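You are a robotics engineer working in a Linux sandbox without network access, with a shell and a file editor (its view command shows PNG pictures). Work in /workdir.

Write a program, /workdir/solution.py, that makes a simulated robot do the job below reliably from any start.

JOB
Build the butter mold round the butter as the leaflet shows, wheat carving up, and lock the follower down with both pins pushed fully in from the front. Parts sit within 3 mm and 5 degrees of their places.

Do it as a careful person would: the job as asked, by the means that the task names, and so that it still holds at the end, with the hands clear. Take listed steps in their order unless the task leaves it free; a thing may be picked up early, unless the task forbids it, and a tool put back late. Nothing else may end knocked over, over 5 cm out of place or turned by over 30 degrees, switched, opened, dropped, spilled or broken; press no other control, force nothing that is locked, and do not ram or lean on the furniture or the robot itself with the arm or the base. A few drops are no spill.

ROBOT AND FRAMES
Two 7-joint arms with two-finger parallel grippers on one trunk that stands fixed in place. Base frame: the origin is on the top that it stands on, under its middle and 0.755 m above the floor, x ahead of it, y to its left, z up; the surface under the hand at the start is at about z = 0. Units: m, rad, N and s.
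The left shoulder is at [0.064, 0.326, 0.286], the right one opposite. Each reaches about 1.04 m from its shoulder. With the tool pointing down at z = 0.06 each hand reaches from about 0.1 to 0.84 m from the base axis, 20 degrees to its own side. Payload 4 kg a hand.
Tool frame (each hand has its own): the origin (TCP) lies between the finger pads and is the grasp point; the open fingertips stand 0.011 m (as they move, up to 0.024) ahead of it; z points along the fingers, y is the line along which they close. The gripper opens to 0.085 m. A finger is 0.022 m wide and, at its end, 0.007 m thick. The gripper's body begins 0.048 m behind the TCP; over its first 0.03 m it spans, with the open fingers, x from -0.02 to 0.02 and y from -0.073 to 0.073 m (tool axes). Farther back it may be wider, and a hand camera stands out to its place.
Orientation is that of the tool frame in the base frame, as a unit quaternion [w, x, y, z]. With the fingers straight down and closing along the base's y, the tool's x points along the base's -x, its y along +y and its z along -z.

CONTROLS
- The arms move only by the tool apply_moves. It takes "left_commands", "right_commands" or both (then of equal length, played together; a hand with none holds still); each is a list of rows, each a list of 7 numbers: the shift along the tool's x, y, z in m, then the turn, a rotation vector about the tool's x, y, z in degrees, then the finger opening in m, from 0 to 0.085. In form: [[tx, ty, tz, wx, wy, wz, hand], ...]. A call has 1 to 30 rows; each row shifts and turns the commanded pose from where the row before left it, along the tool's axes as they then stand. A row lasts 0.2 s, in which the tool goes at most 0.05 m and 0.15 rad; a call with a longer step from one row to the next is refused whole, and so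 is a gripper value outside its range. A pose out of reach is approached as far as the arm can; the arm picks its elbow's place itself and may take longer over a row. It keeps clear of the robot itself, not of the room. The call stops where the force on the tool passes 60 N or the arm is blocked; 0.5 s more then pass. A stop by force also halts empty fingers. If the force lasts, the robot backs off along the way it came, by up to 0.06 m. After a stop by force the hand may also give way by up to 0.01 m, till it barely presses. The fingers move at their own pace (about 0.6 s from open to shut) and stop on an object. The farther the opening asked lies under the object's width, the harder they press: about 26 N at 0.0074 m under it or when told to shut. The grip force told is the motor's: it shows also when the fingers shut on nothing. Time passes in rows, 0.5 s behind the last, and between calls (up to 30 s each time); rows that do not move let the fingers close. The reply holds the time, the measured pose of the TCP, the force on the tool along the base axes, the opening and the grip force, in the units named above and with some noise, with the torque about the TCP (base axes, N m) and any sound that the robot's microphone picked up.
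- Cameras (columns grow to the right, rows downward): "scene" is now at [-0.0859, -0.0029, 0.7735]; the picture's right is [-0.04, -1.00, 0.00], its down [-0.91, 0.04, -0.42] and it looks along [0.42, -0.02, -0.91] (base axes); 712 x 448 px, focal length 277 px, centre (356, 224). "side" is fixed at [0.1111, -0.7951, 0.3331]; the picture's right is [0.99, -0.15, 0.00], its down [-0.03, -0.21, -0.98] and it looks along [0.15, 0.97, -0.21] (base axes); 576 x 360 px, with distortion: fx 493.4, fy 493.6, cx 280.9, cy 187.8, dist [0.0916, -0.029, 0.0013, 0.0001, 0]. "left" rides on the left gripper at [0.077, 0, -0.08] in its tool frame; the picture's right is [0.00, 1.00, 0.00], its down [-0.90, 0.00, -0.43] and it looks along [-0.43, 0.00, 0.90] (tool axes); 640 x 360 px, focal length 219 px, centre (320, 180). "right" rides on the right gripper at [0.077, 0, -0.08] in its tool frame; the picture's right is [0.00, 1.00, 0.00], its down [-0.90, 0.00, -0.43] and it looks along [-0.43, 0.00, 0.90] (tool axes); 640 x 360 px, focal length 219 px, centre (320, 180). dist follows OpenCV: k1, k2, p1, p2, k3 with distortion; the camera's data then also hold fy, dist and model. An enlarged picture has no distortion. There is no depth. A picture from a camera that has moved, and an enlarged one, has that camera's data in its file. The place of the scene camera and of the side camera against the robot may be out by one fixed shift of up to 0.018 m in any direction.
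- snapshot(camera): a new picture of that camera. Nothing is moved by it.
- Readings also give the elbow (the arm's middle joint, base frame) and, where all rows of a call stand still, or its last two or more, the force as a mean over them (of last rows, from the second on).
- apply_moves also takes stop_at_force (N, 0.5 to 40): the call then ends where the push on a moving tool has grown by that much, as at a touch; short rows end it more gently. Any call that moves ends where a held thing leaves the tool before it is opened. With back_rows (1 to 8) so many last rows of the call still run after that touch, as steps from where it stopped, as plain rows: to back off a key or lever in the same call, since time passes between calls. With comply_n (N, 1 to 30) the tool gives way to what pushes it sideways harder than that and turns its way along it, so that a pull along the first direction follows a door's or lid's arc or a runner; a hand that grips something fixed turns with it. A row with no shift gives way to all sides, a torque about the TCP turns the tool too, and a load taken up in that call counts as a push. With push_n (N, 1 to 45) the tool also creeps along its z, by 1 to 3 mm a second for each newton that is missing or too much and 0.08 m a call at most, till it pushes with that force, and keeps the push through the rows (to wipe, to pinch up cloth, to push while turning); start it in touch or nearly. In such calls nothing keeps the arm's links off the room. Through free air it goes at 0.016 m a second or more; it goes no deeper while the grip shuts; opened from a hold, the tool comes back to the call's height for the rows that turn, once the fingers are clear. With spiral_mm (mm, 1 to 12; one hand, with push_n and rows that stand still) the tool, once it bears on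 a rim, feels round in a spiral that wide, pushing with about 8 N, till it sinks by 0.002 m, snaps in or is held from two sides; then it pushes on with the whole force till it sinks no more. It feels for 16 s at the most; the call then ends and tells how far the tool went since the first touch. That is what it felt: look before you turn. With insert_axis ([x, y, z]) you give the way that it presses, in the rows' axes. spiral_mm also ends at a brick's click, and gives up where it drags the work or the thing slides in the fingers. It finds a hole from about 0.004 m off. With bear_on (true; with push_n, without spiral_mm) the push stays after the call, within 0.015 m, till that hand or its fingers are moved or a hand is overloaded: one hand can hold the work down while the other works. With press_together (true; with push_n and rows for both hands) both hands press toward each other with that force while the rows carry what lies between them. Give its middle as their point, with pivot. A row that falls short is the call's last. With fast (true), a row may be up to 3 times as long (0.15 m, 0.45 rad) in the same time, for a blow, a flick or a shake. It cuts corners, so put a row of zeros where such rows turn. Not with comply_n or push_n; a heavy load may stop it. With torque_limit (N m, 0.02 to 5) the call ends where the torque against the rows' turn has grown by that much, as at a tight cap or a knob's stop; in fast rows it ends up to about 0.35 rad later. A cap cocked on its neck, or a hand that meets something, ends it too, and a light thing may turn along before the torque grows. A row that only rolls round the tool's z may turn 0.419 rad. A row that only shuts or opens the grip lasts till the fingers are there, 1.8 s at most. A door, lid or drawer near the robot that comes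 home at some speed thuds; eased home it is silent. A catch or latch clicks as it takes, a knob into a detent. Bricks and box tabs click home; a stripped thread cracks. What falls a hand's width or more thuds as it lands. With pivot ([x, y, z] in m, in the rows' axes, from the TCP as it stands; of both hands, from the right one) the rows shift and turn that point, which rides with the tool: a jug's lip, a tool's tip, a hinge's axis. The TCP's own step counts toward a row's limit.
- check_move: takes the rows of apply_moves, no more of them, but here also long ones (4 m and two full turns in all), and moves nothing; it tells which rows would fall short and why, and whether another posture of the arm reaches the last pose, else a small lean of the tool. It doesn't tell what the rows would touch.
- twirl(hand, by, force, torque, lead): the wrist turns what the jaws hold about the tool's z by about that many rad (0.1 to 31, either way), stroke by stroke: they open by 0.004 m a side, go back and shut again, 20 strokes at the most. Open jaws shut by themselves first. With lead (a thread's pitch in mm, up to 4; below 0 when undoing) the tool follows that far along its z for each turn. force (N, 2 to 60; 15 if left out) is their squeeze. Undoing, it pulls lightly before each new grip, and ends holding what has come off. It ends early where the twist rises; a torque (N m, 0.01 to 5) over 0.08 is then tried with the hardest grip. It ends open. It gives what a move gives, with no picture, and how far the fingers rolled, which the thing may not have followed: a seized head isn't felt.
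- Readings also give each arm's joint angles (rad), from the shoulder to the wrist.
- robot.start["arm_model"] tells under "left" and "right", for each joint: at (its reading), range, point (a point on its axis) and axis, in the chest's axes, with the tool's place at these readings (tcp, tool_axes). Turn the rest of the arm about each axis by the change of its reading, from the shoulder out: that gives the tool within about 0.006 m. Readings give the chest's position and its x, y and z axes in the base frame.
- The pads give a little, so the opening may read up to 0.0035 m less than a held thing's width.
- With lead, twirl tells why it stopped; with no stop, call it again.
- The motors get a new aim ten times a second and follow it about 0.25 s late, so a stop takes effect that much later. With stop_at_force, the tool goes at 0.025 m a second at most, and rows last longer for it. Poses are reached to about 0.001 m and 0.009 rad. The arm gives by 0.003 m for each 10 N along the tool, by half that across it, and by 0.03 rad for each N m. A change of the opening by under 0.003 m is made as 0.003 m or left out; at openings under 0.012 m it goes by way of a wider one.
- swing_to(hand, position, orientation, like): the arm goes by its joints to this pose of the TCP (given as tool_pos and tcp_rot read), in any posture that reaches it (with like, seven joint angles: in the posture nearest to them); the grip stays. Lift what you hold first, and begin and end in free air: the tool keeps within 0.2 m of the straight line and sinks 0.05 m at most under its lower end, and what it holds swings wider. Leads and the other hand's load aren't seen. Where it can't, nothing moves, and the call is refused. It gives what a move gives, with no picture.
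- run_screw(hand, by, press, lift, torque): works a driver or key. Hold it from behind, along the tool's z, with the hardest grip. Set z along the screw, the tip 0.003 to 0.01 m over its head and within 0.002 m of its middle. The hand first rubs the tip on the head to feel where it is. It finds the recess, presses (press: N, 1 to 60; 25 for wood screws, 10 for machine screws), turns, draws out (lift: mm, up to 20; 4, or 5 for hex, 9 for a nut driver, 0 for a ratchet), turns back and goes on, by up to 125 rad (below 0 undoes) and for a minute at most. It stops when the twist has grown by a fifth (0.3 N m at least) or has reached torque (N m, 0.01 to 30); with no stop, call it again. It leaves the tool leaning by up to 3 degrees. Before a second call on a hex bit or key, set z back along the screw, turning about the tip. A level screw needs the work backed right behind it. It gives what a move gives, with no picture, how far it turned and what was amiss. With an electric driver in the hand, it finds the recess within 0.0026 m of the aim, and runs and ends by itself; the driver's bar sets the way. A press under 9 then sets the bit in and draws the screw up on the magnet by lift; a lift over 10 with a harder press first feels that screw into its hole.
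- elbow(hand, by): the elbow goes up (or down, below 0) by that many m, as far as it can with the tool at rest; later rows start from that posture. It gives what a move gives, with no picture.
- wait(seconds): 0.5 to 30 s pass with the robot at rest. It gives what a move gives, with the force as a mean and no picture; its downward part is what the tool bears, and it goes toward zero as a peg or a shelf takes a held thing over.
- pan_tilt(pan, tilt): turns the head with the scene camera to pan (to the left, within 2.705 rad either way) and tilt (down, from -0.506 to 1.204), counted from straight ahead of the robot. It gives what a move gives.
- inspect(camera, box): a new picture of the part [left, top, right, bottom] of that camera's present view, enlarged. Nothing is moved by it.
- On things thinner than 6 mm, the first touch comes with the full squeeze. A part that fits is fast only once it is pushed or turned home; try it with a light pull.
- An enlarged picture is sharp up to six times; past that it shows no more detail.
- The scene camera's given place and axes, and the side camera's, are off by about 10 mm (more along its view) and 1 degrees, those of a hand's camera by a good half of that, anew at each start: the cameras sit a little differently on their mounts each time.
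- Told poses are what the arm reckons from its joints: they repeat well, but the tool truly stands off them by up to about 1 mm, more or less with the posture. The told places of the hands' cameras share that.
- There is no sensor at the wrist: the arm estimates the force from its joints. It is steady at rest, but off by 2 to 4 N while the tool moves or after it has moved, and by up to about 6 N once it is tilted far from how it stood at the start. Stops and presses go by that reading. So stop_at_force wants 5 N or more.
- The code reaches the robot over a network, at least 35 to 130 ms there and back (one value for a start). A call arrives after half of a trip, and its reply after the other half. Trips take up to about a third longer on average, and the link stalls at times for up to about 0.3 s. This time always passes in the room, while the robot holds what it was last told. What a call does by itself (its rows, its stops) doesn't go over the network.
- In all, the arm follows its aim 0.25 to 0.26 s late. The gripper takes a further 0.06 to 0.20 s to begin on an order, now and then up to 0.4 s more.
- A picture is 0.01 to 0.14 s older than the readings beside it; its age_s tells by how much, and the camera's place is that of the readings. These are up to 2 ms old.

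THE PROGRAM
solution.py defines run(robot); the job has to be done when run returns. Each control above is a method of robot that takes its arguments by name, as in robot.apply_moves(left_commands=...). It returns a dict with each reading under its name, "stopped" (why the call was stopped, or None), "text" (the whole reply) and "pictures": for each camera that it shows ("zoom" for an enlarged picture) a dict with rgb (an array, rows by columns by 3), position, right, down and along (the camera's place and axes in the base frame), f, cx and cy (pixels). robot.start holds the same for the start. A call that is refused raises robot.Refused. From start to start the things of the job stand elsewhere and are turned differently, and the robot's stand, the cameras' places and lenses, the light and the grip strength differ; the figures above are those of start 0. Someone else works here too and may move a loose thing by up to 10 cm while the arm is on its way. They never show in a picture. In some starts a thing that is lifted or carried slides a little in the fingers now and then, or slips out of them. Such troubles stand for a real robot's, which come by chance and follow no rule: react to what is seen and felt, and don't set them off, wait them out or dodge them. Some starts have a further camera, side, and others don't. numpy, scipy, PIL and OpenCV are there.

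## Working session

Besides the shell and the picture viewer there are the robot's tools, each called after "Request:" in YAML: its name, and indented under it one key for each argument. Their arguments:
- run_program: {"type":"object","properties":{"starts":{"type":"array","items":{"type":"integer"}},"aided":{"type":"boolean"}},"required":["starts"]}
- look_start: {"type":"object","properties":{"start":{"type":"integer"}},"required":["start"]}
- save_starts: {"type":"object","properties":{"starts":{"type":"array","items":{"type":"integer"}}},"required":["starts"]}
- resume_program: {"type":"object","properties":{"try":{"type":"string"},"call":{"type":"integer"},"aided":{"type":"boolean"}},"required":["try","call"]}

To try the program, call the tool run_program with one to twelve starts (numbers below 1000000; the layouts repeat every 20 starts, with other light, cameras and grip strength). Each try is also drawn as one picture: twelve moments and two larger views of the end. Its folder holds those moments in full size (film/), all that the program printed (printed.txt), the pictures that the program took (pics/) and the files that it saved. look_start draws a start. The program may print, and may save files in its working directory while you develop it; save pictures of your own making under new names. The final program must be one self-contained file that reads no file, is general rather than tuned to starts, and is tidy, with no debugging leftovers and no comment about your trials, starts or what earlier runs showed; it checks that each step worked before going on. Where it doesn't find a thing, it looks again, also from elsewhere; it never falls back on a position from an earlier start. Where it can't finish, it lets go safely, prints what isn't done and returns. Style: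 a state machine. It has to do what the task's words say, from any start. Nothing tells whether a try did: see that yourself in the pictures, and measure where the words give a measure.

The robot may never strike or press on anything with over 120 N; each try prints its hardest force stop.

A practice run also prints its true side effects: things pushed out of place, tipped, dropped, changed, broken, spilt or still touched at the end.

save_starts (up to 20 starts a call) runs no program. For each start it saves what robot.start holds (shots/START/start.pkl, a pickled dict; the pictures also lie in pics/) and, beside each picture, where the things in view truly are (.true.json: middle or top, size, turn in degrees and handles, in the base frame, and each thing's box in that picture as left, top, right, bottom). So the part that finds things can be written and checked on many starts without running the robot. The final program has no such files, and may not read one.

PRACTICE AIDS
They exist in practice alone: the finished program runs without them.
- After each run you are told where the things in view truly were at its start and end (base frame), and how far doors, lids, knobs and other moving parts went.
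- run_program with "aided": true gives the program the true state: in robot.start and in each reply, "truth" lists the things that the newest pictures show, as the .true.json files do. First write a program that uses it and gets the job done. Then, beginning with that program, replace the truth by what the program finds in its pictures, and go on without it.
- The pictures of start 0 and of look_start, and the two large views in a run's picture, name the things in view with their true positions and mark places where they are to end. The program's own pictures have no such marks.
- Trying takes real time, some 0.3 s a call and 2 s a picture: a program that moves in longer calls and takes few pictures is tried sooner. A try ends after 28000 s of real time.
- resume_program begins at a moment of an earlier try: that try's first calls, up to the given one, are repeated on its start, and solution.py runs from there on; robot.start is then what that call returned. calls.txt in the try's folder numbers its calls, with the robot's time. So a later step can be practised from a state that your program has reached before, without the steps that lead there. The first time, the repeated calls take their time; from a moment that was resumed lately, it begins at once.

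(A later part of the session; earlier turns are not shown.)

```bash
cd /workdir; cp -r src src_v9; cp solution.py solution_v8_clean.py; tail -125 runs/062_start814/calls.txt | awk '{printf "%s %s %s | ", $1,$2,$4} END{print ""}'; ls runs/062_start814/pics/*.png | sed 's/.*\///' | tr '\n' ' '; echo; sed -n 318,642p src/e_job.py
```

```text
134 254.8 inspect | 135 256.9 apply_moves | 136 261.3 apply_moves | 137 261.3 inspect | 138 268.5 apply_moves | 139 269.7 apply_moves | 140 269.7 check_move | 141 276.3 apply_moves | 142 278.5 apply_moves | 143 278.5 snapshot | 144 278.6 check_move | 145 281.8 apply_moves | 146 281.9 snapshot | 147 281.9 check_move | 148 285.1 apply_moves | 149 285.2 snapshot | 150 285.3 check_move | 151 288.4 apply_moves | 152 288.5 snapshot | 153 297.6 apply_moves | 154 297.6 inspect | 155 297.9 inspect | 156 312.7 inspect | 157 312.9 inspect | 158 316.3 check_move | 159 322.9 apply_moves | 160 325.2 apply_moves | 161 325.3 snapshot | 162 325.4 check_move | 163 328.7 apply_moves | 164 328.8 snapshot | 165 328.9 check_move | 166 332.3 apply_moves | 167 332.3 snapshot | 168 332.4 check_move | 169 335.6 apply_moves | 170 335.7 snapshot | 171 346.7 apply_moves | 172 346.8 inspect | 173 347.0 inspect | 174 347.8 inspect | 175 348.1 inspect | 176 351.5 check_move | 177 358.0 apply_moves | 178 360.4 apply_moves | 179 360.5 snapshot | 180 360.6 check_move | 181 363.9 apply_moves | 182 364.0 snapshot | 183 364.1 check_move | 184 367.5 apply_moves | 185 367.5 snapshot | 186 367.6 check_move | 187 370.8 apply_moves | 188 370.9 snapshot | 189 381.1 apply_moves | 190 381.2 inspect | 191 381.5 inspect | 192 382.3 inspect | 193 382.6 inspect | 194 386.0 check_move | 195 392.6 apply_moves | 196 394.9 apply_moves | 197 395.0 snapshot | 198 395.1 check_move | 199 398.2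 apply_moves | 200 398.3 snapshot | 201 398.4 check_move | 202 401.6 apply_moves | 203 401.6 snapshot | 204 401.7 check_move | 205 404.9 apply_moves | 206 405.0 snapshot | 207 415.6 apply_moves | 208 416.4 apply_moves | 209 422.0 swing_to | 210 422.0 inspect | 211 422.3 inspect | 212 423.2 check_move | 213 429.7 apply_moves | 214 429.8 inspect | 215 431.3 apply_moves | 216 434.9 apply_moves | 217 435.0 inspect | 218 442.2 apply_moves | 219 443.4 apply_moves | 220 444.4 apply_moves | 221 445.0 inspect | 222 445.3 inspect | 223 448.6 check_move | 224 455.1 apply_moves | 225 457.5 apply_moves | 226 457.6 snapshot | 227 457.7 check_move | 228 460.8 apply_moves | 229 460.9 snapshot | 230 461.0 check_move | 231 464.2 apply_moves | 232 464.2 snapshot | 233 464.3 check_move | 234 467.5 apply_moves | 235 467.6 snapshot | 236 478.2 apply_moves | 237 478.3 inspect | 238 478.6 inspect | 239 479.4 inspect | 240 479.7 inspect | 241 483.2 check_move | 242 489.8 apply_moves | 243 492.1 apply_moves | 244 492.2 snapshot | 245 492.3 check_move | 246 495.7 apply_moves | 247 495.7 snapshot | 248 495.8 check_move | 249 499.2 apply_moves | 250 499.3 snapshot | 251 499.4 check_move | 252 502.7 apply_moves | 253 502.8 snapshot | 254 514.2 apply_moves | 255 514.9 apply_moves | 256 520.5 swing_to | 257 520.6 inspect | 258 521.0 inspect | 
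000_left.png 000_right.png 000_scene.png 000_side.png 002_scene.png 009_zoom.png 012_left.png 015_left.png 017_left.png 020_left.png 022_left.png 025_left.png 030_right.png 033_right.png 035_right.png 038_right.png 040_right.png 043_right.png 046_zoom.png 047_zoom.png 051_right.png 055_right.png 057_right.png 064_right.png 065_zoom.png 066_zoom.png 069_right.png 070_zoom.png 071_zoom.png 077_right.png 078_zoom.png 079_zoom.png 084_zoom.png 088_zoom.png 091_zoom.png 094_left.png 100_left.png 101_zoom.png 102_zoom.png 105_left.png 106_zoom.png 107_zoom.png 113_left.png 114_zoom.png 115_zoom.png 120_zoom.png 123_zoom.png 127_zoom.png 129_left.png 136_left.png 137_zoom.png 138_zoom.png 140_left.png 141_zoom.png 142_zoom.png 149_left.png 150_zoom.png 151_zoom.png 155_zoom.png 159_zoom.png 162_zoom.png 169_left.png 172_left.png 176_left.png 179_left.png 181_zoom.png 182_zoom.png 183_zoom.png 185_zoom.png 189_right.png 192_right.png 196_right.png 199_right.png 201_zoom.png 202_zoom.png 203_zoom.png 204_zoom.png 209_right.png 212_right.png 215_right.png 219_right.png 221_zoom.png 222_zoom.png 223_zoom.png 224_zoom.png 229_right.png 232_right.png 235_right.png 238_right.png 243_zoom.png 244_zoom.png 247_zoom.png 250_zoom.png 255_zoom.png 256_zoom.png 260_right.png 263_right.png 266_right.png 270_right.png 272_zoom.png 273_zoom.png 274_zoom.png 275_zoom.png 280_right.png 283_right.png 286_right.png 289_right.png 294_zoom.png 295_zoom.png 
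    def align(self, view):
        """Correct a picture's pose by the mold in it. Tells whether the mold is where it was."""
        fit(self.mold.shape, self.slab, [view], FIXED, 4 * MM, self.before_mold(), spread(2, 2, 2, 0.15, 0.15, 0.15))
        return support(self.mold.shape, self.slab, [view], self.before_mold()) > 0.6

    def all_views(self, arm):
        """The mold and the part at hand, seen by the working hand, from the side by the other, and by the head."""
        own = arm.camera.look()
        self.measure_mold(own)
        corners = np.vstack([Part(SLAB, self.slab).corners, around(self.part.corners, 0.01)])
        others = [camera.look(corners) for camera in (self.rig.other(arm).camera, self.rig.scene)]
        return [own, *filter(self.align, others)]

    def watch(self, arm):
        """Bring a hand to where its camera looks at the mold from the side."""
        middle = self.slab[:3, 3] + [-0.03 if self.step.kind is PIN else 0, 0, 0.05]
        for x, y, z in ((0.12, 0.33, 0.23), (0.16, 0.38, 0.25), (0.06, 0.40, 0.27)):
            tool = arm.camera.facing(middle + [x, y * arm.side, z], middle)
            if apart(arm.aim, tool)[0] < 0.02 or (arm.reaches(tool) and arm.travel(tool)):
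                return

    def overlook(self, arm):
        """Bring a hand upright over the mold, its camera on another side each time."""
        pin = self.step.kind is PIN
        height = max(0.16, self.skyline(arm.aim, self.slab, 0.08) + 0.05, self.part.corners[:, 2].max() + 0.05)
        ahead = 0 if pin else heading(arm.aim)
        for yaw in (90 * arm.side, -90 * arm.side, 180) if pin else (0, 90, -90):
            tool = shift(self.slab[0, 3] - 0.025 * pin, self.slab[1, 3], height) @ turn('z', ahead + yaw) @ DOWN
            way = at_height(arm.aim, max(arm.aim[2, 3], height)), tool
            if arm.reaches(*way):
                arm.travel(*way)
                yield

    # ------------------------------------------------------------ states: getting ready

    def prepare(self):
        self.rig.turn_head(0.0, 1.13)
        self.park(*self.rig.arms)
        return self.find_slab

    def find_slab(self):
        scene_view = self.rig.scene.look(self.work_area())
        for view in itertools.chain([scene_view], self.other_views()):
            if (pose := sight_slab(view, WORK_MIDDLE, WORK_EXTENT)) is not None:
                self.slab = levelled(pose, SLAB_TOP)
                break
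        else:
            raise GiveUp('the slab was not found')
        for arm in self.rig.arms:
            self.park(self.rig.other(arm))
            if not any(self.calibrate(arm) for _ in range(3)):
                raise GiveUp(f'the {arm.name} camera does not show the slab')
        self.park(*self.rig.arms)
        self.calibrate_scene()
        return self.next_step

    def calibrate(self, arm):
        """Learn how a hand's camera sits, by looking at the slab from all sides."""
        arm.camera.mount, views, sightings = np.eye(4), [], []
        ahead = arm.azimuth(self.slab @ DOWN) + 180 * arm.side
        for y, z, yaw in ((0.06, 0.19, 0), (0, 0.19, 130), (0, 0.16, 45),
                          (0, 0.19, -45), (0, 0.16, -130), (-0.06, 0.18, 0)):
            tool = shift(self.slab[0, 3], self.slab[1, 3] + y * arm.side, z) @ turn('z', ahead + yaw * arm.side) @ DOWN
            arm.travel(*route(arm.aim, tool, z))
            view = arm.camera.look()
            if (pose := sight_slab(view, self.slab[:3, 3], (0.06, 0.06))) is not None:
                views.append(view)
                sightings.append(pose if (inv(levelled(pose, 0)) @ pose)[0, 0] > 0 else pose @ HALF_TURN)
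                self.slab = levelled(pose, SLAB_TOP)
        if len(views) < 4:
            return False
        mount, slab = hand_eye(views, sightings)
        told = views[0].pose
        for view in views:
            view.pose = view.pose @ mount
        self.slab = fit(SLAB_SHAPE, slab, views, spread(3, 3, 0, 0, 0, 1), 3 * MM,
                        mount_doubt=spread(3, 3, 3, 0.5, 0.5, 0.5))
        arm.camera.mount = inv(told) @ views[0].pose
        arm.camera.learn_grey(self.slab, views)
        return support(SLAB_SHAPE, self.slab, views) > 0.7

    def calibrate_scene(self):
        view = self.rig.scene.look(self.work_area())
        told = view.pose
        if (pose := sight_slab(view, self.slab[:3, 3], (0.06, 0.06))) is not None:
            view.pose = shift(*self.slab[:3, 3] - pose[:3, 3]) @ told
            fit(SLAB_SHAPE, self.slab, [view], FIXED, 4 * MM, mount_doubt=spread(12, 12, 15, 0.8, 0.8, 0.8))
            self.rig.scene.mount = inv(told) @ view.pose
            self.rig.scene.learn_grey(self.slab, [view])

    # ------------------------------------------------------------ states: fetching a part

    def next_step(self):
        self.step = next((step for step in STEPS if step not in self.placed), None)
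        self.part, self.tries, self.failed_grasps = None, 0, []
        return self.find_part if self.step else self.finish

    def count_try(self):
        self.tries += 1
        if self.tries > self.TRIES:
            raise GiveUp(f'{self.step.name} could not be found or put in')

    def find_part(self):
        self.park(*self.rig.arms)
        self.part, kind = None, self.step.kind
        later = {step.kind for step in STEPS[STEPS.index(self.step):] if step in self.placed}
        if later & {LONG, PIN} - {kind}:
            raise GiveUp(f'{self.step.name} has not stayed in its place, and other parts lock it')
        if self.tries and self.back_to_displaced():
            return self.check
        view = self.rig.scene.look(self.work_area())
        self.loose = [part for part in self.loose if self.still_there(part, view)]
        for other in dict.fromkeys(step.kind for step in STEPS if step.kind is not PIN or kind is PIN or self.tries):
            self.take_stock(other, view, [BOARD_TOP])
        for view in itertools.chain([view], self.other_views()):
            if not self.candidates():
                self.take_stock(kind, view, [BOARD_TOP, 0.0, SLAB_TOP])
            if self.candidates():
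                return self.plan_grasp
        self.count_try()
        self.part, self.mistaken = Part(kind, self.slab @ shift(0.035, 0.2 * (self.tries % 3 - 1))), []
        return self.survey

    def survey(self):
        """Look all round the place where the part at hand was last, as it isn't there or lies in some odd way."""
        self.park(*self.rig.arms)
        kind, middle, views = self.step.kind, self.part.middle, []
        self.loose = [part for part in self.loose if part is not self.part]
        arm = min(self.rig.arms, key=lambda arm: abs(np.linalg.norm(middle[:2] - arm.shoulder[:2]) - 0.45))
        ahead = arm.azimuth(shift(*middle) @ DOWN)
        for yaw in (45, 135, 225, 315):
            tool = shift(*middle[:2], 0.2) @ turn('z', ahead + yaw * arm.side) @ DOWN @ shift(0.05)
            for lane in (0.17, 0.28):
                way = route(arm.aim, shift(x=max(0.0, lane - tool[0, 3])) @ tool, 0.2)
                if arm.reaches(*way):
                    arm.travel(*way)
                    views.append(arm.camera.look())
                    break
        slid_out = [(self.slab @ pose @ shift(-0.018), PIN_SHAPE.bulk) for step, pose in self.placed.items()
                    if step.kind is PIN]
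        solids = self.solids() + slid_out
        sure, pose = free_fit(kind, self.part.pose, views, self.slab, solids) if len(views) > 1 else (0.0, None)
        if sure < SURE:
            self.mistaken.append(self.part)
            return self.find_part
        self.part = Part(kind, nearest_twin(kind, pose, self.part.pose), surveyed=True)
        self.loose = [part for part in self.loose if not (part.kind is kind and part.covers(self.part))]
        if state := self.judge():
            return state
        self.loose.append(self.part)
        return self.find_part

    def candidates(self):
        """The parts that would do for this step, the nearest to the mold first."""
        return sorted((part for part in self.loose if part.kind is self.step.kind),
                      key=lambda part: np.linalg.norm(part.middle - self.slab[:3, 3]))

    def still_there(self, part, view):
        solids = [other.solid for other in self.parts() if other is not part]
        if (part.surveyed and part.kind is self.step.kind) or not part.in_sight(view, solids):
            return True
        sure, pose = best_fit(part.kind, [part.pose], [view], spread(4, 4, 2, 1, 1, 2), 4 * MM, solids)
        return sure > SURE and apart(pose, part.pose)[0] < 7 * MM

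    def take_stock(self, kind, view, grounds):
        """Add the parts of a kind that a picture shows and that aren't known yet."""
        def missing():
            wanted = sum(step.kind is kind and step not in self.placed for step in STEPS)
            return wanted > sum(part.kind is kind for part in self.loose)

        if missing():
            for _, pose in search(kind, view, WORK_MIDDLE, WORK_EXTENT, grounds, self.solids(), count=8):
                part = Part(kind, pose)
                known = any(other.kind is kind and other.covers(part) for other in self.loose + self.mistaken)
                afloat = part.corners[:, 2].min() > SLAB_TOP - 8 * MM and not Part(SLAB, self.slab).covers(part)
                if missing() and part.in_sight(view, self.solids()) and not afloat and not known:
                    self.loose.append(part)

    def room(self, points, obstacles):
        """How far the points of a hand at the part keep from the obstacles; not at all if they touch the ground."""
        ground = min(self.part.corners[:, 2].min(), BOARD_TOP)
        return clearance(points, obstacles) if points[:, 2].min() > ground + 1 * MM else -np.inf

    def hand_room(self, tool):
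        return self.room(apply(tool, cloud(hand_boxes(self.grasp.grip.opening), 0.008)), self.obstacles())

    def grasps(self, arms, grip, beside=()):
        """The ways to take the part at hand in that grip and put it in its place."""
        variants, turns = choices(self.step.kind)
        obstacles, hand = self.obstacles(), cloud(hand_boxes(grip.opening), 0.008)
        for offset, tips, (lean, yaw, turn_cost) in itertools.product(grip.offsets, grip.tips, turns):
            hold = grip.hold(offset, tips, lean, yaw)
            hold_cost = turn_cost + abs(offset) * 0.01 + 1.2 * grip.tips.index(tips) + 3 * (1 - self.part.pose[2, 2])
            points = apply(hold, hand)
            places = self.places(points, obstacles)
            for v, (variant, variant_cost) in enumerate(variants):
                source = self.part.pose @ variant
                taking = self.room(apply(source, points), [*obstacles, *beside])
                for (place, putting), arm in itertools.product(places, arms):
                    room, tools = min(taking, putting), (source @ hold, self.slab @ place @ hold)
                    ease = min(arm.ease(shift(z=z) @ tool) for tool in tools for z in (0, 0.08))
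                    if room > -1 * MM and ease > -0.4:
                        winding = abs(arm.winding(tools[0]) - arm.winding(tools[1]))
                        cost = hold_cost + variant_cost + 0.001 * winding - ease - 250 * min(room, 4 * MM)
                        yield Grasp(cost, ((arm.name, lean, yaw, v), offset), arm, grip, variant, hold, UP, place)

    def places(self, points, obstacles):
        """Where the part may be let go, each with the room for the hand's points; a pin as far in as they allow."""
        def rooms(places):
            return [(place, clearance(apply(self.slab @ place, points), obstacles)) for place in places]

        if self.step.kind is not PIN:
            return rooms([self.step.place, self.step.place @ HALF_TURN])
        short_of_home = rooms(shift(-out * MM) @ self.step.place for out in (8, 10, 12, 14))
        return [(place, room) for place, room in short_of_home if room > 1.5 * MM][:1]

    def rescues(self):
        """The ways to take the part at hand where it lies awkwardly: with less slack, or to hand it over."""
        kind, obstacles = self.step.kind, [*self.obstacles(), self.part.solid]
        for grasp in self.grasps(self.rig.arms, replace(kind.grip, slack=0.004)):
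            yield replace(grasp, cost=grasp.cost + 1)
        for g, grip in enumerate(kind.rescues if self.pin_out() is None else ()):
            hand = cloud(hand_boxes(grip.opening), 0.008)
            for offset, tips, lean, yaw in itertools.product(grip.offsets, grip.tips, (0, 20, -20, 45, -45), (0, 180)):
                hold = grip.hold(offset, tips, lean, yaw)
                for variant in kind.twins:
                    tool = self.part.pose @ variant @ hold
                    room = self.room(apply(tool, hand), obstacles) if tool[2, 2] < -0.65 else -np.inf
                    for arm in self.rig.arms if room > 0 else ():
                        taking = min(arm.ease(shift(z=z) @ tool) for z in (0, 0.08))
                        cost = (3 + abs(lean) * 0.02 + abs(offset) * 0.01 + 0.6 * (grip.tips.index(tips) + g)
                                + 2 * (1 + tool[2, 2]) - 400 * min(room, 5 * MM))
                        name = (arm.name, g), offset
                        for ease, meeting in self.meetings(arm, grip, hold):
                            if (ease := min(ease, taking)) > -0.4:
                                yield Grasp(cost - ease, name, arm, grip, variant, hold, -hold[:3, 2], meeting)

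    def meetings(self, giver, grip, hold):
        """Places for handing the part over, with the two hands leaning alike; each with its ease."""
        usual, taker, side = self.step.kind.grip, self.rig.other(giver), grip.axes[:3, 2]
        across, up = unit(side - UP), unit(side + UP + 1e-3 * grip.axes[:3, 0])
        tipped = turn('z', 90 - 90 * giver.side) @ frame(rotation=[np.cross(across, up), across, up])
        for x, yaw in itertools.product((0.33, 0.39), (0, 25, -25, 45, -45)):
            pose = shift(x, np.clip(self.part.middle[1], -0.18, 0.18), 0.19) @ turn('z', yaw) @ tipped
            taking = max(taker.ease(pose @ usual.hold(0, usual.tips[0], 0, turned)) for turned in (0, 180))
            yield min(giver.ease(pose @ hold), taking) - 0.005 * abs(yaw), inv(self.slab) @ pose

    def choose(self, grasps, way):
        """Settle on a grasp for which the arm reaches all the way: one of the best, else of a sample of the rest."""
        def cost(grasp):
            alike = sum((name[0] == grasp.name[0]) + (name == grasp.name) for name in self.failed_grasps)
            return grasp.cost + 0.35 * alike

        ranked = sorted(grasps, key=cost)
        for self.grasp in ranked[:15] + ranked[15::len(ranked) // 60 + 1]:
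            if self.grasp.arm.reaches(*way()):
                return True
        return False

    def plan_grasp(self):
        def whole_way():
            viewpoint, tool = self.viewpoint(), self.taking()
            return [*self.way(self.grasp.arm.aim, viewpoint), at_height(self.taking(0.04), viewpoint[2, 3]), tool,
                    *self.carrying(tool), *self.lining_up()]

        self.count_try()
        self.park(*self.rig.arms)
        for self.part in self.candidates():
            rescues = self.rescues() if self.part.surveyed else ()
            if self.choose([*self.grasps(self.rig.arms, self.step.kind.grip), *rescues], whole_way):
                return self.approach
            if not self.part.surveyed:
                return self.survey
        self.loose = [part for part in self.loose if part.kind is not self.step.kind]
        return self.find_part

    def taking(self, back=0.0):
        """The tool's pose at the part at hand, or that far back on its way there."""
        return self.part.pose @ self.grasp.variant @ shift(*back * self.grasp.back) @ self.grasp.hold

    def handing(self):
        return self.grasp.grip in self.step.kind.rescues

    def viewpoint(self):
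        """A pose for a first look at the part at hand, from a little to the side."""
        tool = self.taking(0.09)
        over = at_height(tool, max(self.skyline(tool, tool) + 0.055, tool[2, 3]))
        aside = [shift(*0.05 * side * unit(tool[:3, 1] * [1, 1, 0])) @ over for side in (1, -1)]
        return max(aside, key=lambda pose: self.grasp.arm.ease(pose) + 8 * min(pose[0, 3], 0.25) - 2 * abs(pose[1, 3]))

    def lining_up(self):
        """The tool's poses with the part lined up before its place, and in its place."""
        end = self.slab @ self.grasp.place @ self.grasp.hold
        if self.handing():
            return [end, end]
        if self.step.kind is PIN:
            return [self.slab @ shift(-PIN_TRAVEL) @ self.step.place @ self.grasp.hold, end]
        return [shift(z=self.step.kind.hover) @ end, end]

    def carrying(self, start):
        """Waypoints for carrying the part from a pose to well over its place."""
        end = shift(z=0.045 if self.step.kind is PIN else 0.03) @ self.lining_up()[0]
        hanging = end[2, 3] - apply(end @ inv(self.grasp.hold), self.step.kind.shape.corners)[:, 2].min()
        return self.way(start, end, max(hanging, 0.025))

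    def approach(self):
        """Look at the part from two sides on the way down to it."""
        arm, part, kind = self.grasp.arm, self.part, self.step.kind
        viewpoint = self.viewpoint()
        arm.travel(*self.way(arm.aim, viewpoint), opening=self.grasp.grip.opening)
        if apart(arm.pose, viewpoint)[0] > 10 * MM:
            return self.grasp_failed(arm.touching)
        solids, planned = self.solids(), part.pose
        first = arm.camera.look(around(part.corners, 0.03))
        sure, pose = resting_fit(kind, [planned], [first], 8 * MM, solids)
        found = [] if part.surveyed else search(kind, first, part.middle, (0.03, 0.03), [BOARD_TOP, 0.0], solids, 3)
        if found and found[0][0] > sure + 0.01:
            sure, pose = found[0][0], nearest_twin(kind, found[0][1], planned)
        if sure < SURE:
            return self.not_seen()
        part.pose = pose
        if apart(part.pose, planned)[0] > 0.025 or apart(part.pose, planned)[1] > 25:
            return self.plan_grasp
        overs = [self.taking(back) for back in self.standoff() + np.linspace(0, 0.06, 7)]
        over = next((tool for tool in overs if self.hand_room(tool) > 4 * MM), overs[-1])
```

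View /workdir/runs/062_start814/film.png

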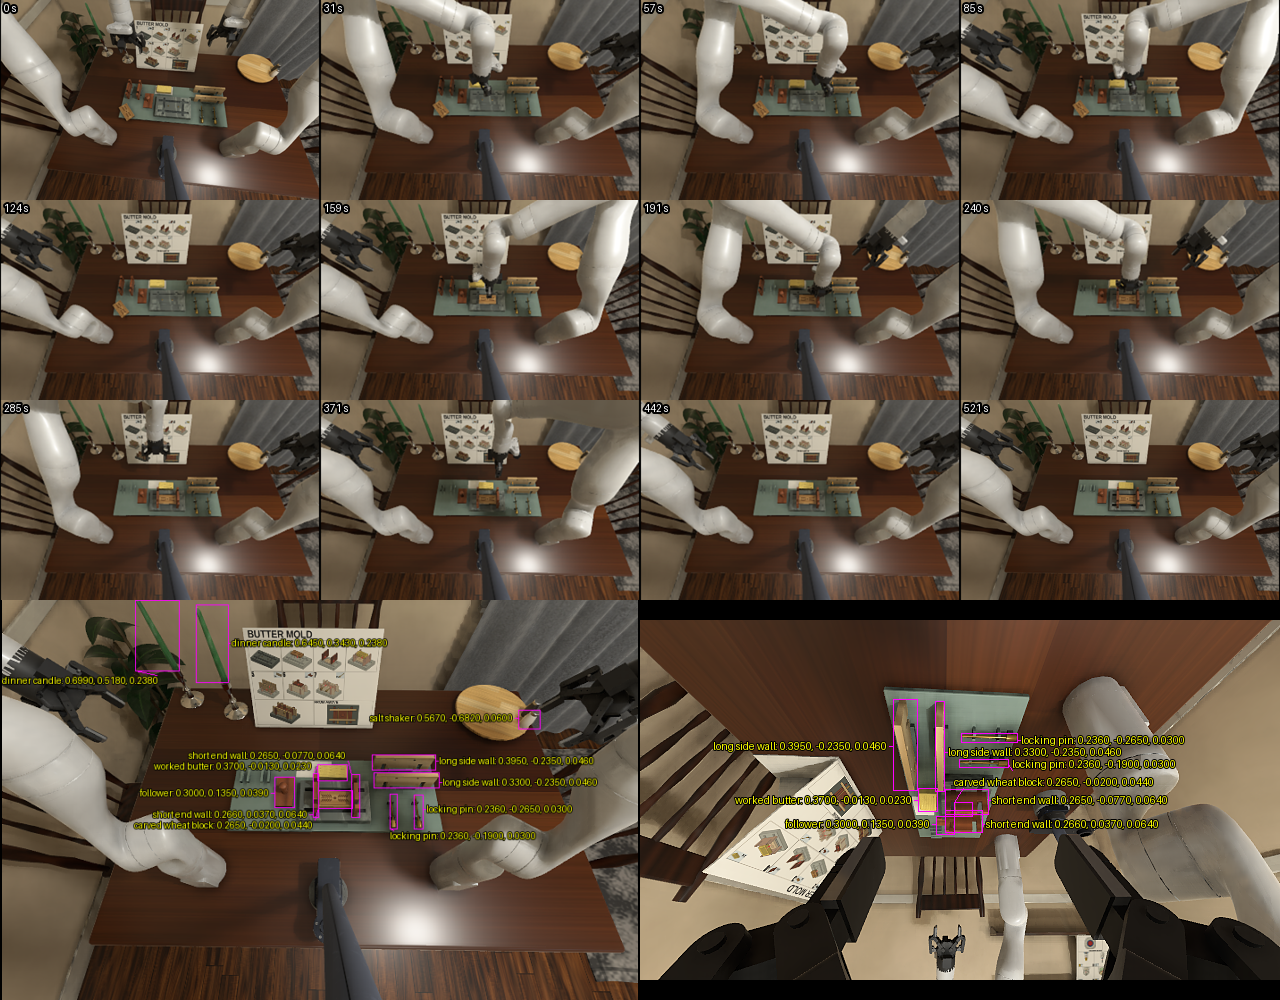

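```bash
cd /workdir; cat src/c_kit.py; cat src/d_robot.py
```

```text
# ---------------------------------------------------------------- the kit and the leaflet's steps

BOARD_TOP, SLAB_TOP = 12 * MM, 38 * MM
BOARD_CORNERS = np.array([(-90, -320, -26), (160, -320, -26), (160, 320, -26), (-90, 320, -26)]) * MM   # from the slab


@dataclass(eq=False)
class Rest:
    """A way to lie on level ground: the poses over the ground, and the outline at its height."""
    poses: list
    plan: list
    top: float


@dataclass(eq=False)
class Grip:
    """A way to hold a part. In its axes the fingers close along y and the hand comes down z."""
    width: float
    tips: tuple                 # the heights of the fingertips, the best first, mm
    offsets: tuple = (0,)       # where along x it may be taken, mm
    axes: np.ndarray = field(default_factory=shift)
    slack: float = 0.010        # how much wider the fingers come down

    @property
    def opening(self):
        return self.width + self.slack

    def hold(self, offset, tips, lean=0, yaw=0):
        """The tool's pose in the part's axes."""
        lowest = tips * MM + 0.011 * abs(np.sin(np.radians(lean)))
        return (self.axes @ shift(offset * MM, 0, lowest) @ turn('y', lean) @ turn('z', yaw)
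                @ shift(z=fingertip(self.width)) @ DOWN)


@dataclass(eq=False)
class Kind:
    """A kind of part. Its origin is the middle of its underside (of a pin: of its axis), x along its length."""
    name: str
    shape: Shape
    tint: tuple
    rests: list                 # how it lies on level ground
    grip: Grip = None           # how it is held to be put in
    hover: float = 0.0          # how far over its place it is lined up
    press: float = 0.0          # how far past its place it is lowered, to feel the seat
    rescues: tuple = ()         # how else it may be picked up, to be handed to the other hand
    stand: np.ndarray = None    # the boxes of the rack or cradle that it comes in
    twins: tuple = (np.eye(4), HALF_TURN)       # turns that leave its look unchanged


def upright(length, width, top):
    return Rest([np.eye(4)], [(0, length, width)], top * MM)


ACROSS, ON_FACE, ON_END, OVER = turn('z', 90), turn('x', -90), turn('y', 90), turn('x', 180)


def wall_rests(length):
    """Upright, or fallen on a face."""
    flat = [turn('z', yaw) @ shift(0, 0.034, 0.006) @ turn('x', 90) for yaw in (0, 180)]
    return [upright(length, 12, 68), Rest(flat, [(0, length, 68)], 12 * MM)]


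def wall_rescues(length, offsets, ear_z, ear_width):
    """From a face, across the wall's height or by an ear beyond a slot; by its faces, from an end or from below."""
    half, ear_x = length / 2, (length - ear_width) / 2
    ears = [Grip(ear_width * MM, (-4, 0), (0, 5, -5), shift(x * MM, 0, ear_z * MM) @ ON_FACE @ ACROSS, 0.005)
            for x in (ear_x, -ear_x)]
    return (Grip(0.068, (-4, 0), offsets, shift(z=0.034) @ ON_FACE, 0.014), *ears,
            Grip(0.012, (half - 25, half - 12), (-18, 0, 18), shift(z=0.034) @ ON_END),
            Grip(0.012, (-20, -12), (0, 18, -18), OVER))


def plate_rescues(thickness):
    """By the faces of a plate that stands on a long edge or on an end."""
    middle = shift(z=thickness / 2)
    return (Grip(thickness, (10, 17), (38, -38), middle @ ON_FACE),
            Grip(thickness, (32, 40), (0, 20, -20), middle @ ON_END @ ACROSS))


def rack(length):
    return box_grid(mirrored((-length / 2, length / 2, 7, 15, 0, 13), 1))


SLAB = Kind('slab', SLAB_SHAPE, None, [Rest([shift(z=26 * MM)], [(0, 132, 210), (0, 55, 101)], 26 * MM)])
BLOCK = Kind('wheat block', BLOCK_SHAPE, (0.32, 0.38), [upright(100, 54, 12)],
             Grip(0.054, (2, 6), (0, 12, -12, 24, -24, 33, -33)), hover=0.016, press=0.003,
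             rescues=(Grip(0.054, (-10, -6), (30, -30, 39, -39), OVER), *plate_rescues(0.012)))
SHORT = Kind('end wall', SHORT_SHAPE, (0.50, 0.28), wall_rests(108), Grip(0.012, (36, 56), (0, 16, -16)),
             hover=0.018, press=0.003, rescues=wall_rescues(108, (45, -45), 53, 13.4), stand=rack(44))
LONG = Kind('side wall', LONG_SHAPE, (0.20, 0.25), wall_rests(180), Grip(0.012, (46, 57), (0, 20, -20)),
            hover=0.076, press=0.003, rescues=wall_rescues(180, (38, -38, 77, -77), 16, 26.1), stand=rack(72))
BUTTER = Kind('butter', BUTTER_SHAPE, (0.13, 0.46), [upright(93, 48, 20)],
              Grip(0.050, (3, 8), (0, 10, -10)), hover=0.056, press=-0.001)
FOLLOWER = Kind('follower', FOLLOWER_SHAPE, (0.50, 0.28), [upright(101, 55, 10)], Grip(0.024, (24,)),
                hover=0.034, press=-0.001, rescues=(Grip(0.055, (-8,), (0, 30, -30), OVER), *plate_rescues(0.010)))
PIN_PLAN = [(-44, 20, 16), (10, 88, 6)]
PIN_CRADLED = Rest([shift(z=0.018)], PIN_PLAN, 0.018)
PIN_LYING = Rest([shift(z=0.006) @ turn('y', 3.5)], PIN_PLAN, 0.006)
PIN = Kind('pin', PIN_SHAPE, (0.20, 0.50), [PIN_CRADLED, PIN_LYING],
           Grip(0.016, (-9, -5), (-50, -54)), hover=0.045, rescues=(Grip(0.0056, (-3.5, -2), (10, 22, 36), ON_FACE),),
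           stand=box_grid([(-52, -42, -4, 4, -18, -8), (-21, -15, -8, 8, -18, 3), (26, 32, -8, 8, -18, 3)]),
           twins=tuple(turn('x', roll) for roll in range(0, 360, 30)))


@dataclass(eq=False)
class Step:
    """A part and its place, in the axes of the slab's top (x away from the robot)."""
    name: str
    kind: Kind
    place: np.ndarray


STEPS = [
    Step('the wheat block', BLOCK, ACROSS),
    Step('the right end wall', SHORT, shift(0, -0.057, -0.008)),
    Step('the left end wall', SHORT, shift(0, 0.057, -0.008)),
    Step('the butter', BUTTER, shift(z=0.012) @ ACROSS),
    Step('the back wall', LONG, shift(0.034, 0, -0.008) @ ACROSS),
    Step('the front wall', LONG, shift(-0.034, 0, -0.008) @ ACROSS),
    Step('the follower', FOLLOWER, shift(z=0.034) @ ACROSS),
    Step('the left pin', PIN, shift(-0.006, 0.031, 0.049)),
    Step('the right pin', PIN, shift(-0.006, -0.031, 0.049)),
]
FENCE = box_grid([(295, 600, -800, 800, 0, 70), (345, 600, -800, 800, 0, 400)])     # before the leaflet, from the slab
SPARE_PLACE = shift(0.2, 0, -SLAB_TOP) @ ACROSS     # on the table behind the board
PIN_TRAVEL = 0.094      # from the tip just before the front wall to the head against it
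PIN_BORNE = 0.017       # further out than this the back wall doesn't bear the tip, and the head sags


def mold_of(steps):
    """The slab with the parts of these steps in their places."""
    walls = [(step.place, step.kind.shape) for step in steps if step.kind in (SHORT, LONG)]
    others = [(step.place, step.kind.shape) for step in steps if step.kind not in (SHORT, LONG)]
    return Kind('mold', joined([(np.eye(4), SLAB_SHAPE), *walls], others), None, SLAB.rests)


# ---------------------------------------------------------------- the robot

OPEN = 0.085
WRIST = 0.31            # from the TCP back to the wrist
FRONT_LANE = 0.20       # sideways travel keeps this far ahead of the trunk


def fingertip(opening):
    """How far the fingertips stand ahead of the TCP."""
    return np.sqrt(0.0575 ** 2 - (opening / 2 - 0.0057) ** 2) - 0.0335


def finger_boxes(opening):
    tip, pad = fingertip(opening) / MM, opening / 2 / MM
    half = [(-11, 11, pad, pad + 8, tip - 12, tip), (-11, 11, pad, pad + 13, tip - 40, tip - 8),
            (-14, 14, pad, pad + 22, tip - 58, tip - 36), (-8, 8, pad, pad + 33, tip - 62, tip - 42),
            (-8, 8, pad, pad / 2 + 53, tip - 80, tip - 58), (-8, 8, 10, 69, -95, tip - 75),
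            (-20, 20, 0, pad + 14, -85, -48), (-20, 20, 0.65 * pad + 3, pad + 14, -48, tip - 45)]
    return box_grid([box for side in half for box in mirrored(side, 1)])


def hand_boxes(opening):
    body_and_camera = box_grid([(-40, 40, -43, 43, -310, -85), (40, 100, -46, 46, -115, -78)])
    return np.vstack([finger_boxes(opening), body_and_camera])


def heading(tool):
    """The tool's turn about the vertical, in degrees."""
    r = tool[:3, :3] @ DOWN[:3, :3].T
    return np.degrees(np.arctan2(r[1, 0] - r[0, 1], r[0, 0] + r[1, 1]))


def route(start, end, height):
    """Waypoints from one pose to another: up to a height, across in front of the trunk, and down."""
    high = [at_height(pose, max(height, pose[2, 3])) for pose in (start, end)]
    ahead = [shift(x=max(0.0, FRONT_LANE - pose[0, 3])) @ pose for pose in high]
    return [high[0], *ahead, high[1], end]


class Camera:
    """A camera, with what has been learnt of its mount and its colour cast."""

    def __init__(self, rig, name):
        self.rig, self.name, self.mount, self.grey = rig, name, np.eye(4), (0.0, 0.1)
        self.whole = View(rig.robot.start['pictures'][name])

    def pose(self):
        return self.whole.pose

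    def covers(self):
        return [solid for arm in self.rig.arms
                for solid in ([(arm.pose, finger_boxes(arm.width))] if arm.name == self.name else arm.solids)]

    def look(self, points=None):
        """A new picture; enlarged, where points are given, so that it just holds them."""
        size = np.array(self.whole.image.shape[1::-1])
        share = 1.0
        if points is not None:
            pixels = np.clip(self.whole.pixels(apply(inv(self.pose() @ self.mount), points)), 0, size)
            share = max(0.2, ((np.ptp(pixels, axis=0) + 12) / size).max())
        if share > 0.8:
            picture = self.rig.robot.snapshot(camera=self.name)['pictures'][self.name]
        else:
            corner = np.clip((pixels.min(0) + pixels.max(0) - share * size) / 2, 0, (1 - share) * size)
            box = [int(round(v)) for v in (*corner, *(corner + share * size))]
            picture = self.rig.robot.inspect(camera=self.name, box=box)['pictures']['zoom']
        return View(picture, self.mount, self.covers(), self.grey)

    def learn_grey(self, slab, views):
        """Take the colour cast from the grey slab."""
        points = apply(slab, SLAB_SHAPE.core)
        colours = np.vstack([view.sample(view.project(points))[view.shows(points)] for view in views])
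        self.grey = np.median(tint_of(colours), axis=0)
        for view in views:
            view.grey = self.grey


class HandCamera(Camera):
    def __init__(self, arm):
        super().__init__(arm.rig, arm.name)
        self.arm, self.on_tool = arm, inv(arm.pose) @ self.whole.pose

    def pose(self):
        return self.arm.pose @ self.on_tool

    def facing(self, eye, target):
        """The tool's pose that has this camera at the eye, under the hand, looking at the target."""
        along = unit(np.subtract(target, eye))
        right = unit(np.cross(UP, along))
        return frame(eye, np.stack([right, np.cross(along, right), along], 1)) @ inv(self.on_tool)


class Arm:
    """Moves one arm through poses in the base frame. `aim` follows the robot's commanded pose."""

    def __init__(self, rig, name):
        self.rig, self.name, self.side = rig, name, 1 if name == 'left' else -1
        self.shoulder = np.array([0.06, 0.33 * self.side, 0.286])
        self.aim, self.opening, self.emptied = self.pose, OPEN, False
        self.camera = HandCamera(self)
        self.parking = self.camera.facing((0.31, 0.57 * self.side, 0.36), (0.27, 0, 0))

    @property
    def solids(self):
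        """The hand, the forearm and the upper arm."""
        joints = apply(self.pose, [0, 0, -WRIST]), np.array(self.read('elbow')), self.shoulder
        return [(self.pose, hand_boxes(self.width)), *(beam(a, b, 0.05) for a, b in chain(joints))]

    def read(self, key):
        return self.rig.readings[f'{self.name}_{key}']

    @property
    def pose(self):
        return frame(self.read('tool_pos'), Rotation.from_quat(np.roll(self.read('tcp_rot'), -1)).as_matrix())

    @property
    def width(self):
        return self.read('width')

    @property
    def touching(self):
        return bool(self.rig.readings['stopped']) or np.linalg.norm(self.read('force')) > 9

    def azimuth(self, tool):
        x, y, _ = apply(tool, [0, 0, -WRIST]) - self.shoulder
        return np.degrees(np.arctan2(y, x))

    def winding(self, tool, near=165):
        """The tool's heading, counted so that the last joint can follow it."""
        middle = self.azimuth(tool) + self.side * near
        return middle + (heading(tool) - middle + 180) % 360 - 180

    def ease(self, tool):
        """1 for a pose well within reach, 0 for one at its edge."""
        stretch = np.linalg.norm(apply(tool, [0, 0, -WRIST]) - self.shoulder)
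        wound = self.side * (self.winding(tool) - self.azimuth(tool))
        return min((stretch - 0.245) / 0.05, (0.73 - stretch) / 0.1, (wound - 10) / 40, (345 - wound) / 40, 1)

    def path(self, targets, step, twist_step):
        poses = [self.aim]
        start = self.winding(self.aim, 180 - np.degrees(self.read('joint angles')[6]))
        for target in targets:
            origin, end = poses[-1], self.winding(target)
            upright_a, upright_b = (turn('z', -yaw) @ frame(rotation=pose[:3, :3])
                                    for yaw, pose in ((start, origin), (end, target)))
            lean, run = untwist(inv(upright_a) @ upright_b), target[:3, 3] - origin[:3, 3]
            angle = np.radians(abs(end - start)) + np.linalg.norm(lean)
            count = int(np.ceil(max(np.linalg.norm(run) / step, angle / twist_step) - 1e-6))
            for t in np.linspace(0, 1, count + 1)[1:]:
                yaw = start + t * (end - start)
                poses.append(shift(*origin[:3, 3] + t * run) @ turn('z', yaw) @ upright_a @ twist(t * lean))
            start = end
        return poses

    def rows(self, poses):
        steps = [untwist(inv(a) @ b) for a, b in zip(poses, poses[1:])]
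        return [[*map(float, step[:3]), *map(float, np.degrees(step[3:])), self.opening] for step in steps]

    def reaches(self, *targets):
        poses = self.path(targets, 0.4, 0.8)
        try:
            reply = self.rig.robot.check_move(**{f'{self.name}_commands': self.rows([*poses, poses[-1]])})
        except self.rig.robot.Refused:
            return False
        return 'fall short' not in reply['text']

    def command(self, rows, **options):
        self.rig.readings = self.rig.robot.apply_moves(**{f'{self.name}_commands': rows}, **options)
        self.emptied |= 'left the tool' in (self.rig.readings['stopped'] or '')
        return self.rig.readings['stopped']

    def move(self, *targets, opening=None, step=0.035, guard=None):
        """Go through the targets; with a guard (N), only up to a touch. Tells whether it got there."""
        if opening is not None:
            self.opening = float(opening)
        poses = self.path(targets, step, 0.14)
        rows = self.rows([*poses, poses[-1]])
        for first in range(0, len(rows), 30):
            if self.command(rows[first:first + 30], **({'stop_at_force': guard} if guard else {})):
                self.aim = self.pose
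                return False
        distance, angle = apart(poses[-1], self.pose)
        arrived = distance < 2 * MM and angle < 1.2
        if guard:
            self.aim = poses[-1]
        else:
            self.aim = poses[-1] @ twist(0.4 * untwist(inv(poses[-1]) @ self.pose)) if arrived else self.pose
        return arrived

    def travel(self, *targets, **options):
        """Move through free air, and once more to the last target if the arm ends beside it, touching nothing."""
        if self.move(*targets, **options):
            return True
        return not self.touching and apart(self.aim, targets[-1])[0] < 0.02 and self.move(targets[-1])

    def rise(self, height):
        """Go up to a height; aslant, where the other arm is in the way straight up."""
        for _ in range(3):
            if self.aim[2, 3] > height - 5 * MM or self.reaches(at_height(self.aim, height)):
                break
            self.move(shift(0.025, 0.025 * self.side, 0.02) @ self.aim)
        self.move(at_height(self.aim, max(height, self.aim[2, 3])))

    def grip(self, opening):
        self.opening = float(opening)
        self.command(self.rows([self.aim, self.aim]))
        self.emptied = self.read('gripper_force') < 0.8

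    def pinch(self, width):
        """Close on a soft thing by short strokes, until one of them ends with just enough force to carry it.

        The jaws squeeze hard once they are asked for much over a millimetre less than the width, so most
        strokes stay short of that.
        """
        for depth in (-0.7, 0.1, 0.6, *np.linspace(0.95, 1.25, 18), 1.4, 1.6, 2.0, 2.8, 3.7, 4.5, 5.3):
            opening, forces = width - depth * MM, []
            self.grip(opening + 3.4 * MM)
            while len(forces) < 3 and min(forces, default=1.0) >= 1.0:
                self.grip(opening)
                forces.append(self.read('gripper_force'))
            if len(forces) == 3 and np.mean(forces) >= 1.45:
                return

    def holds(self, width):
        """Whether a thing of that width is in the fingers; a soft one may press back very little."""
        pressing = self.read('gripper_force') > 0.8 or not self.emptied
        return pressing and abs(self.width - width) < min(6 * MM, 0.6 * width)

    def park(self, height):
        """Stand aside with the open hand, in the posture from which the whole board is in reach."""
        if apart(self.pose, self.parking)[0] > 5 * MM and not self.move(*route(self.aim, self.parking, height)):
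            self.rise(height)
            self.travel(*route(self.aim, self.parking, height))
        joints = self.read('joint angles')
        if joints[1] < 0 or joints[5] < 0 or apart(self.pose, self.parking)[0] > 5 * MM:
            self.rise(0.26)
            self.rig.readings = self.rig.robot.swing_to(
                hand=self.name, position=self.parking[:3, 3].tolist(), like=[-1.0, 0.5, 0.0, 1.3, 0.0, 1.5, 0.0],
                orientation=np.roll(Rotation.from_matrix(self.parking[:3, :3]).as_quat(), 1).tolist())
            self.aim = self.pose
        if self.opening != OPEN:
            self.grip(OPEN)


class Rig:
    def __init__(self, robot):
        self.robot, self.readings = robot, robot.start
        self.arms = [Arm(self, 'left'), Arm(self, 'right')]
        self.scene = Camera(self, 'scene')

    def other(self, arm):
        return self.arms[arm is self.arms[0]]

    def turn_head(self, pan, tilt):
        self.readings = self.robot.pan_tilt(pan=pan, tilt=tilt)
        self.scene.whole = View(self.robot.snapshot(camera='scene')['pictures']['scene'])
```

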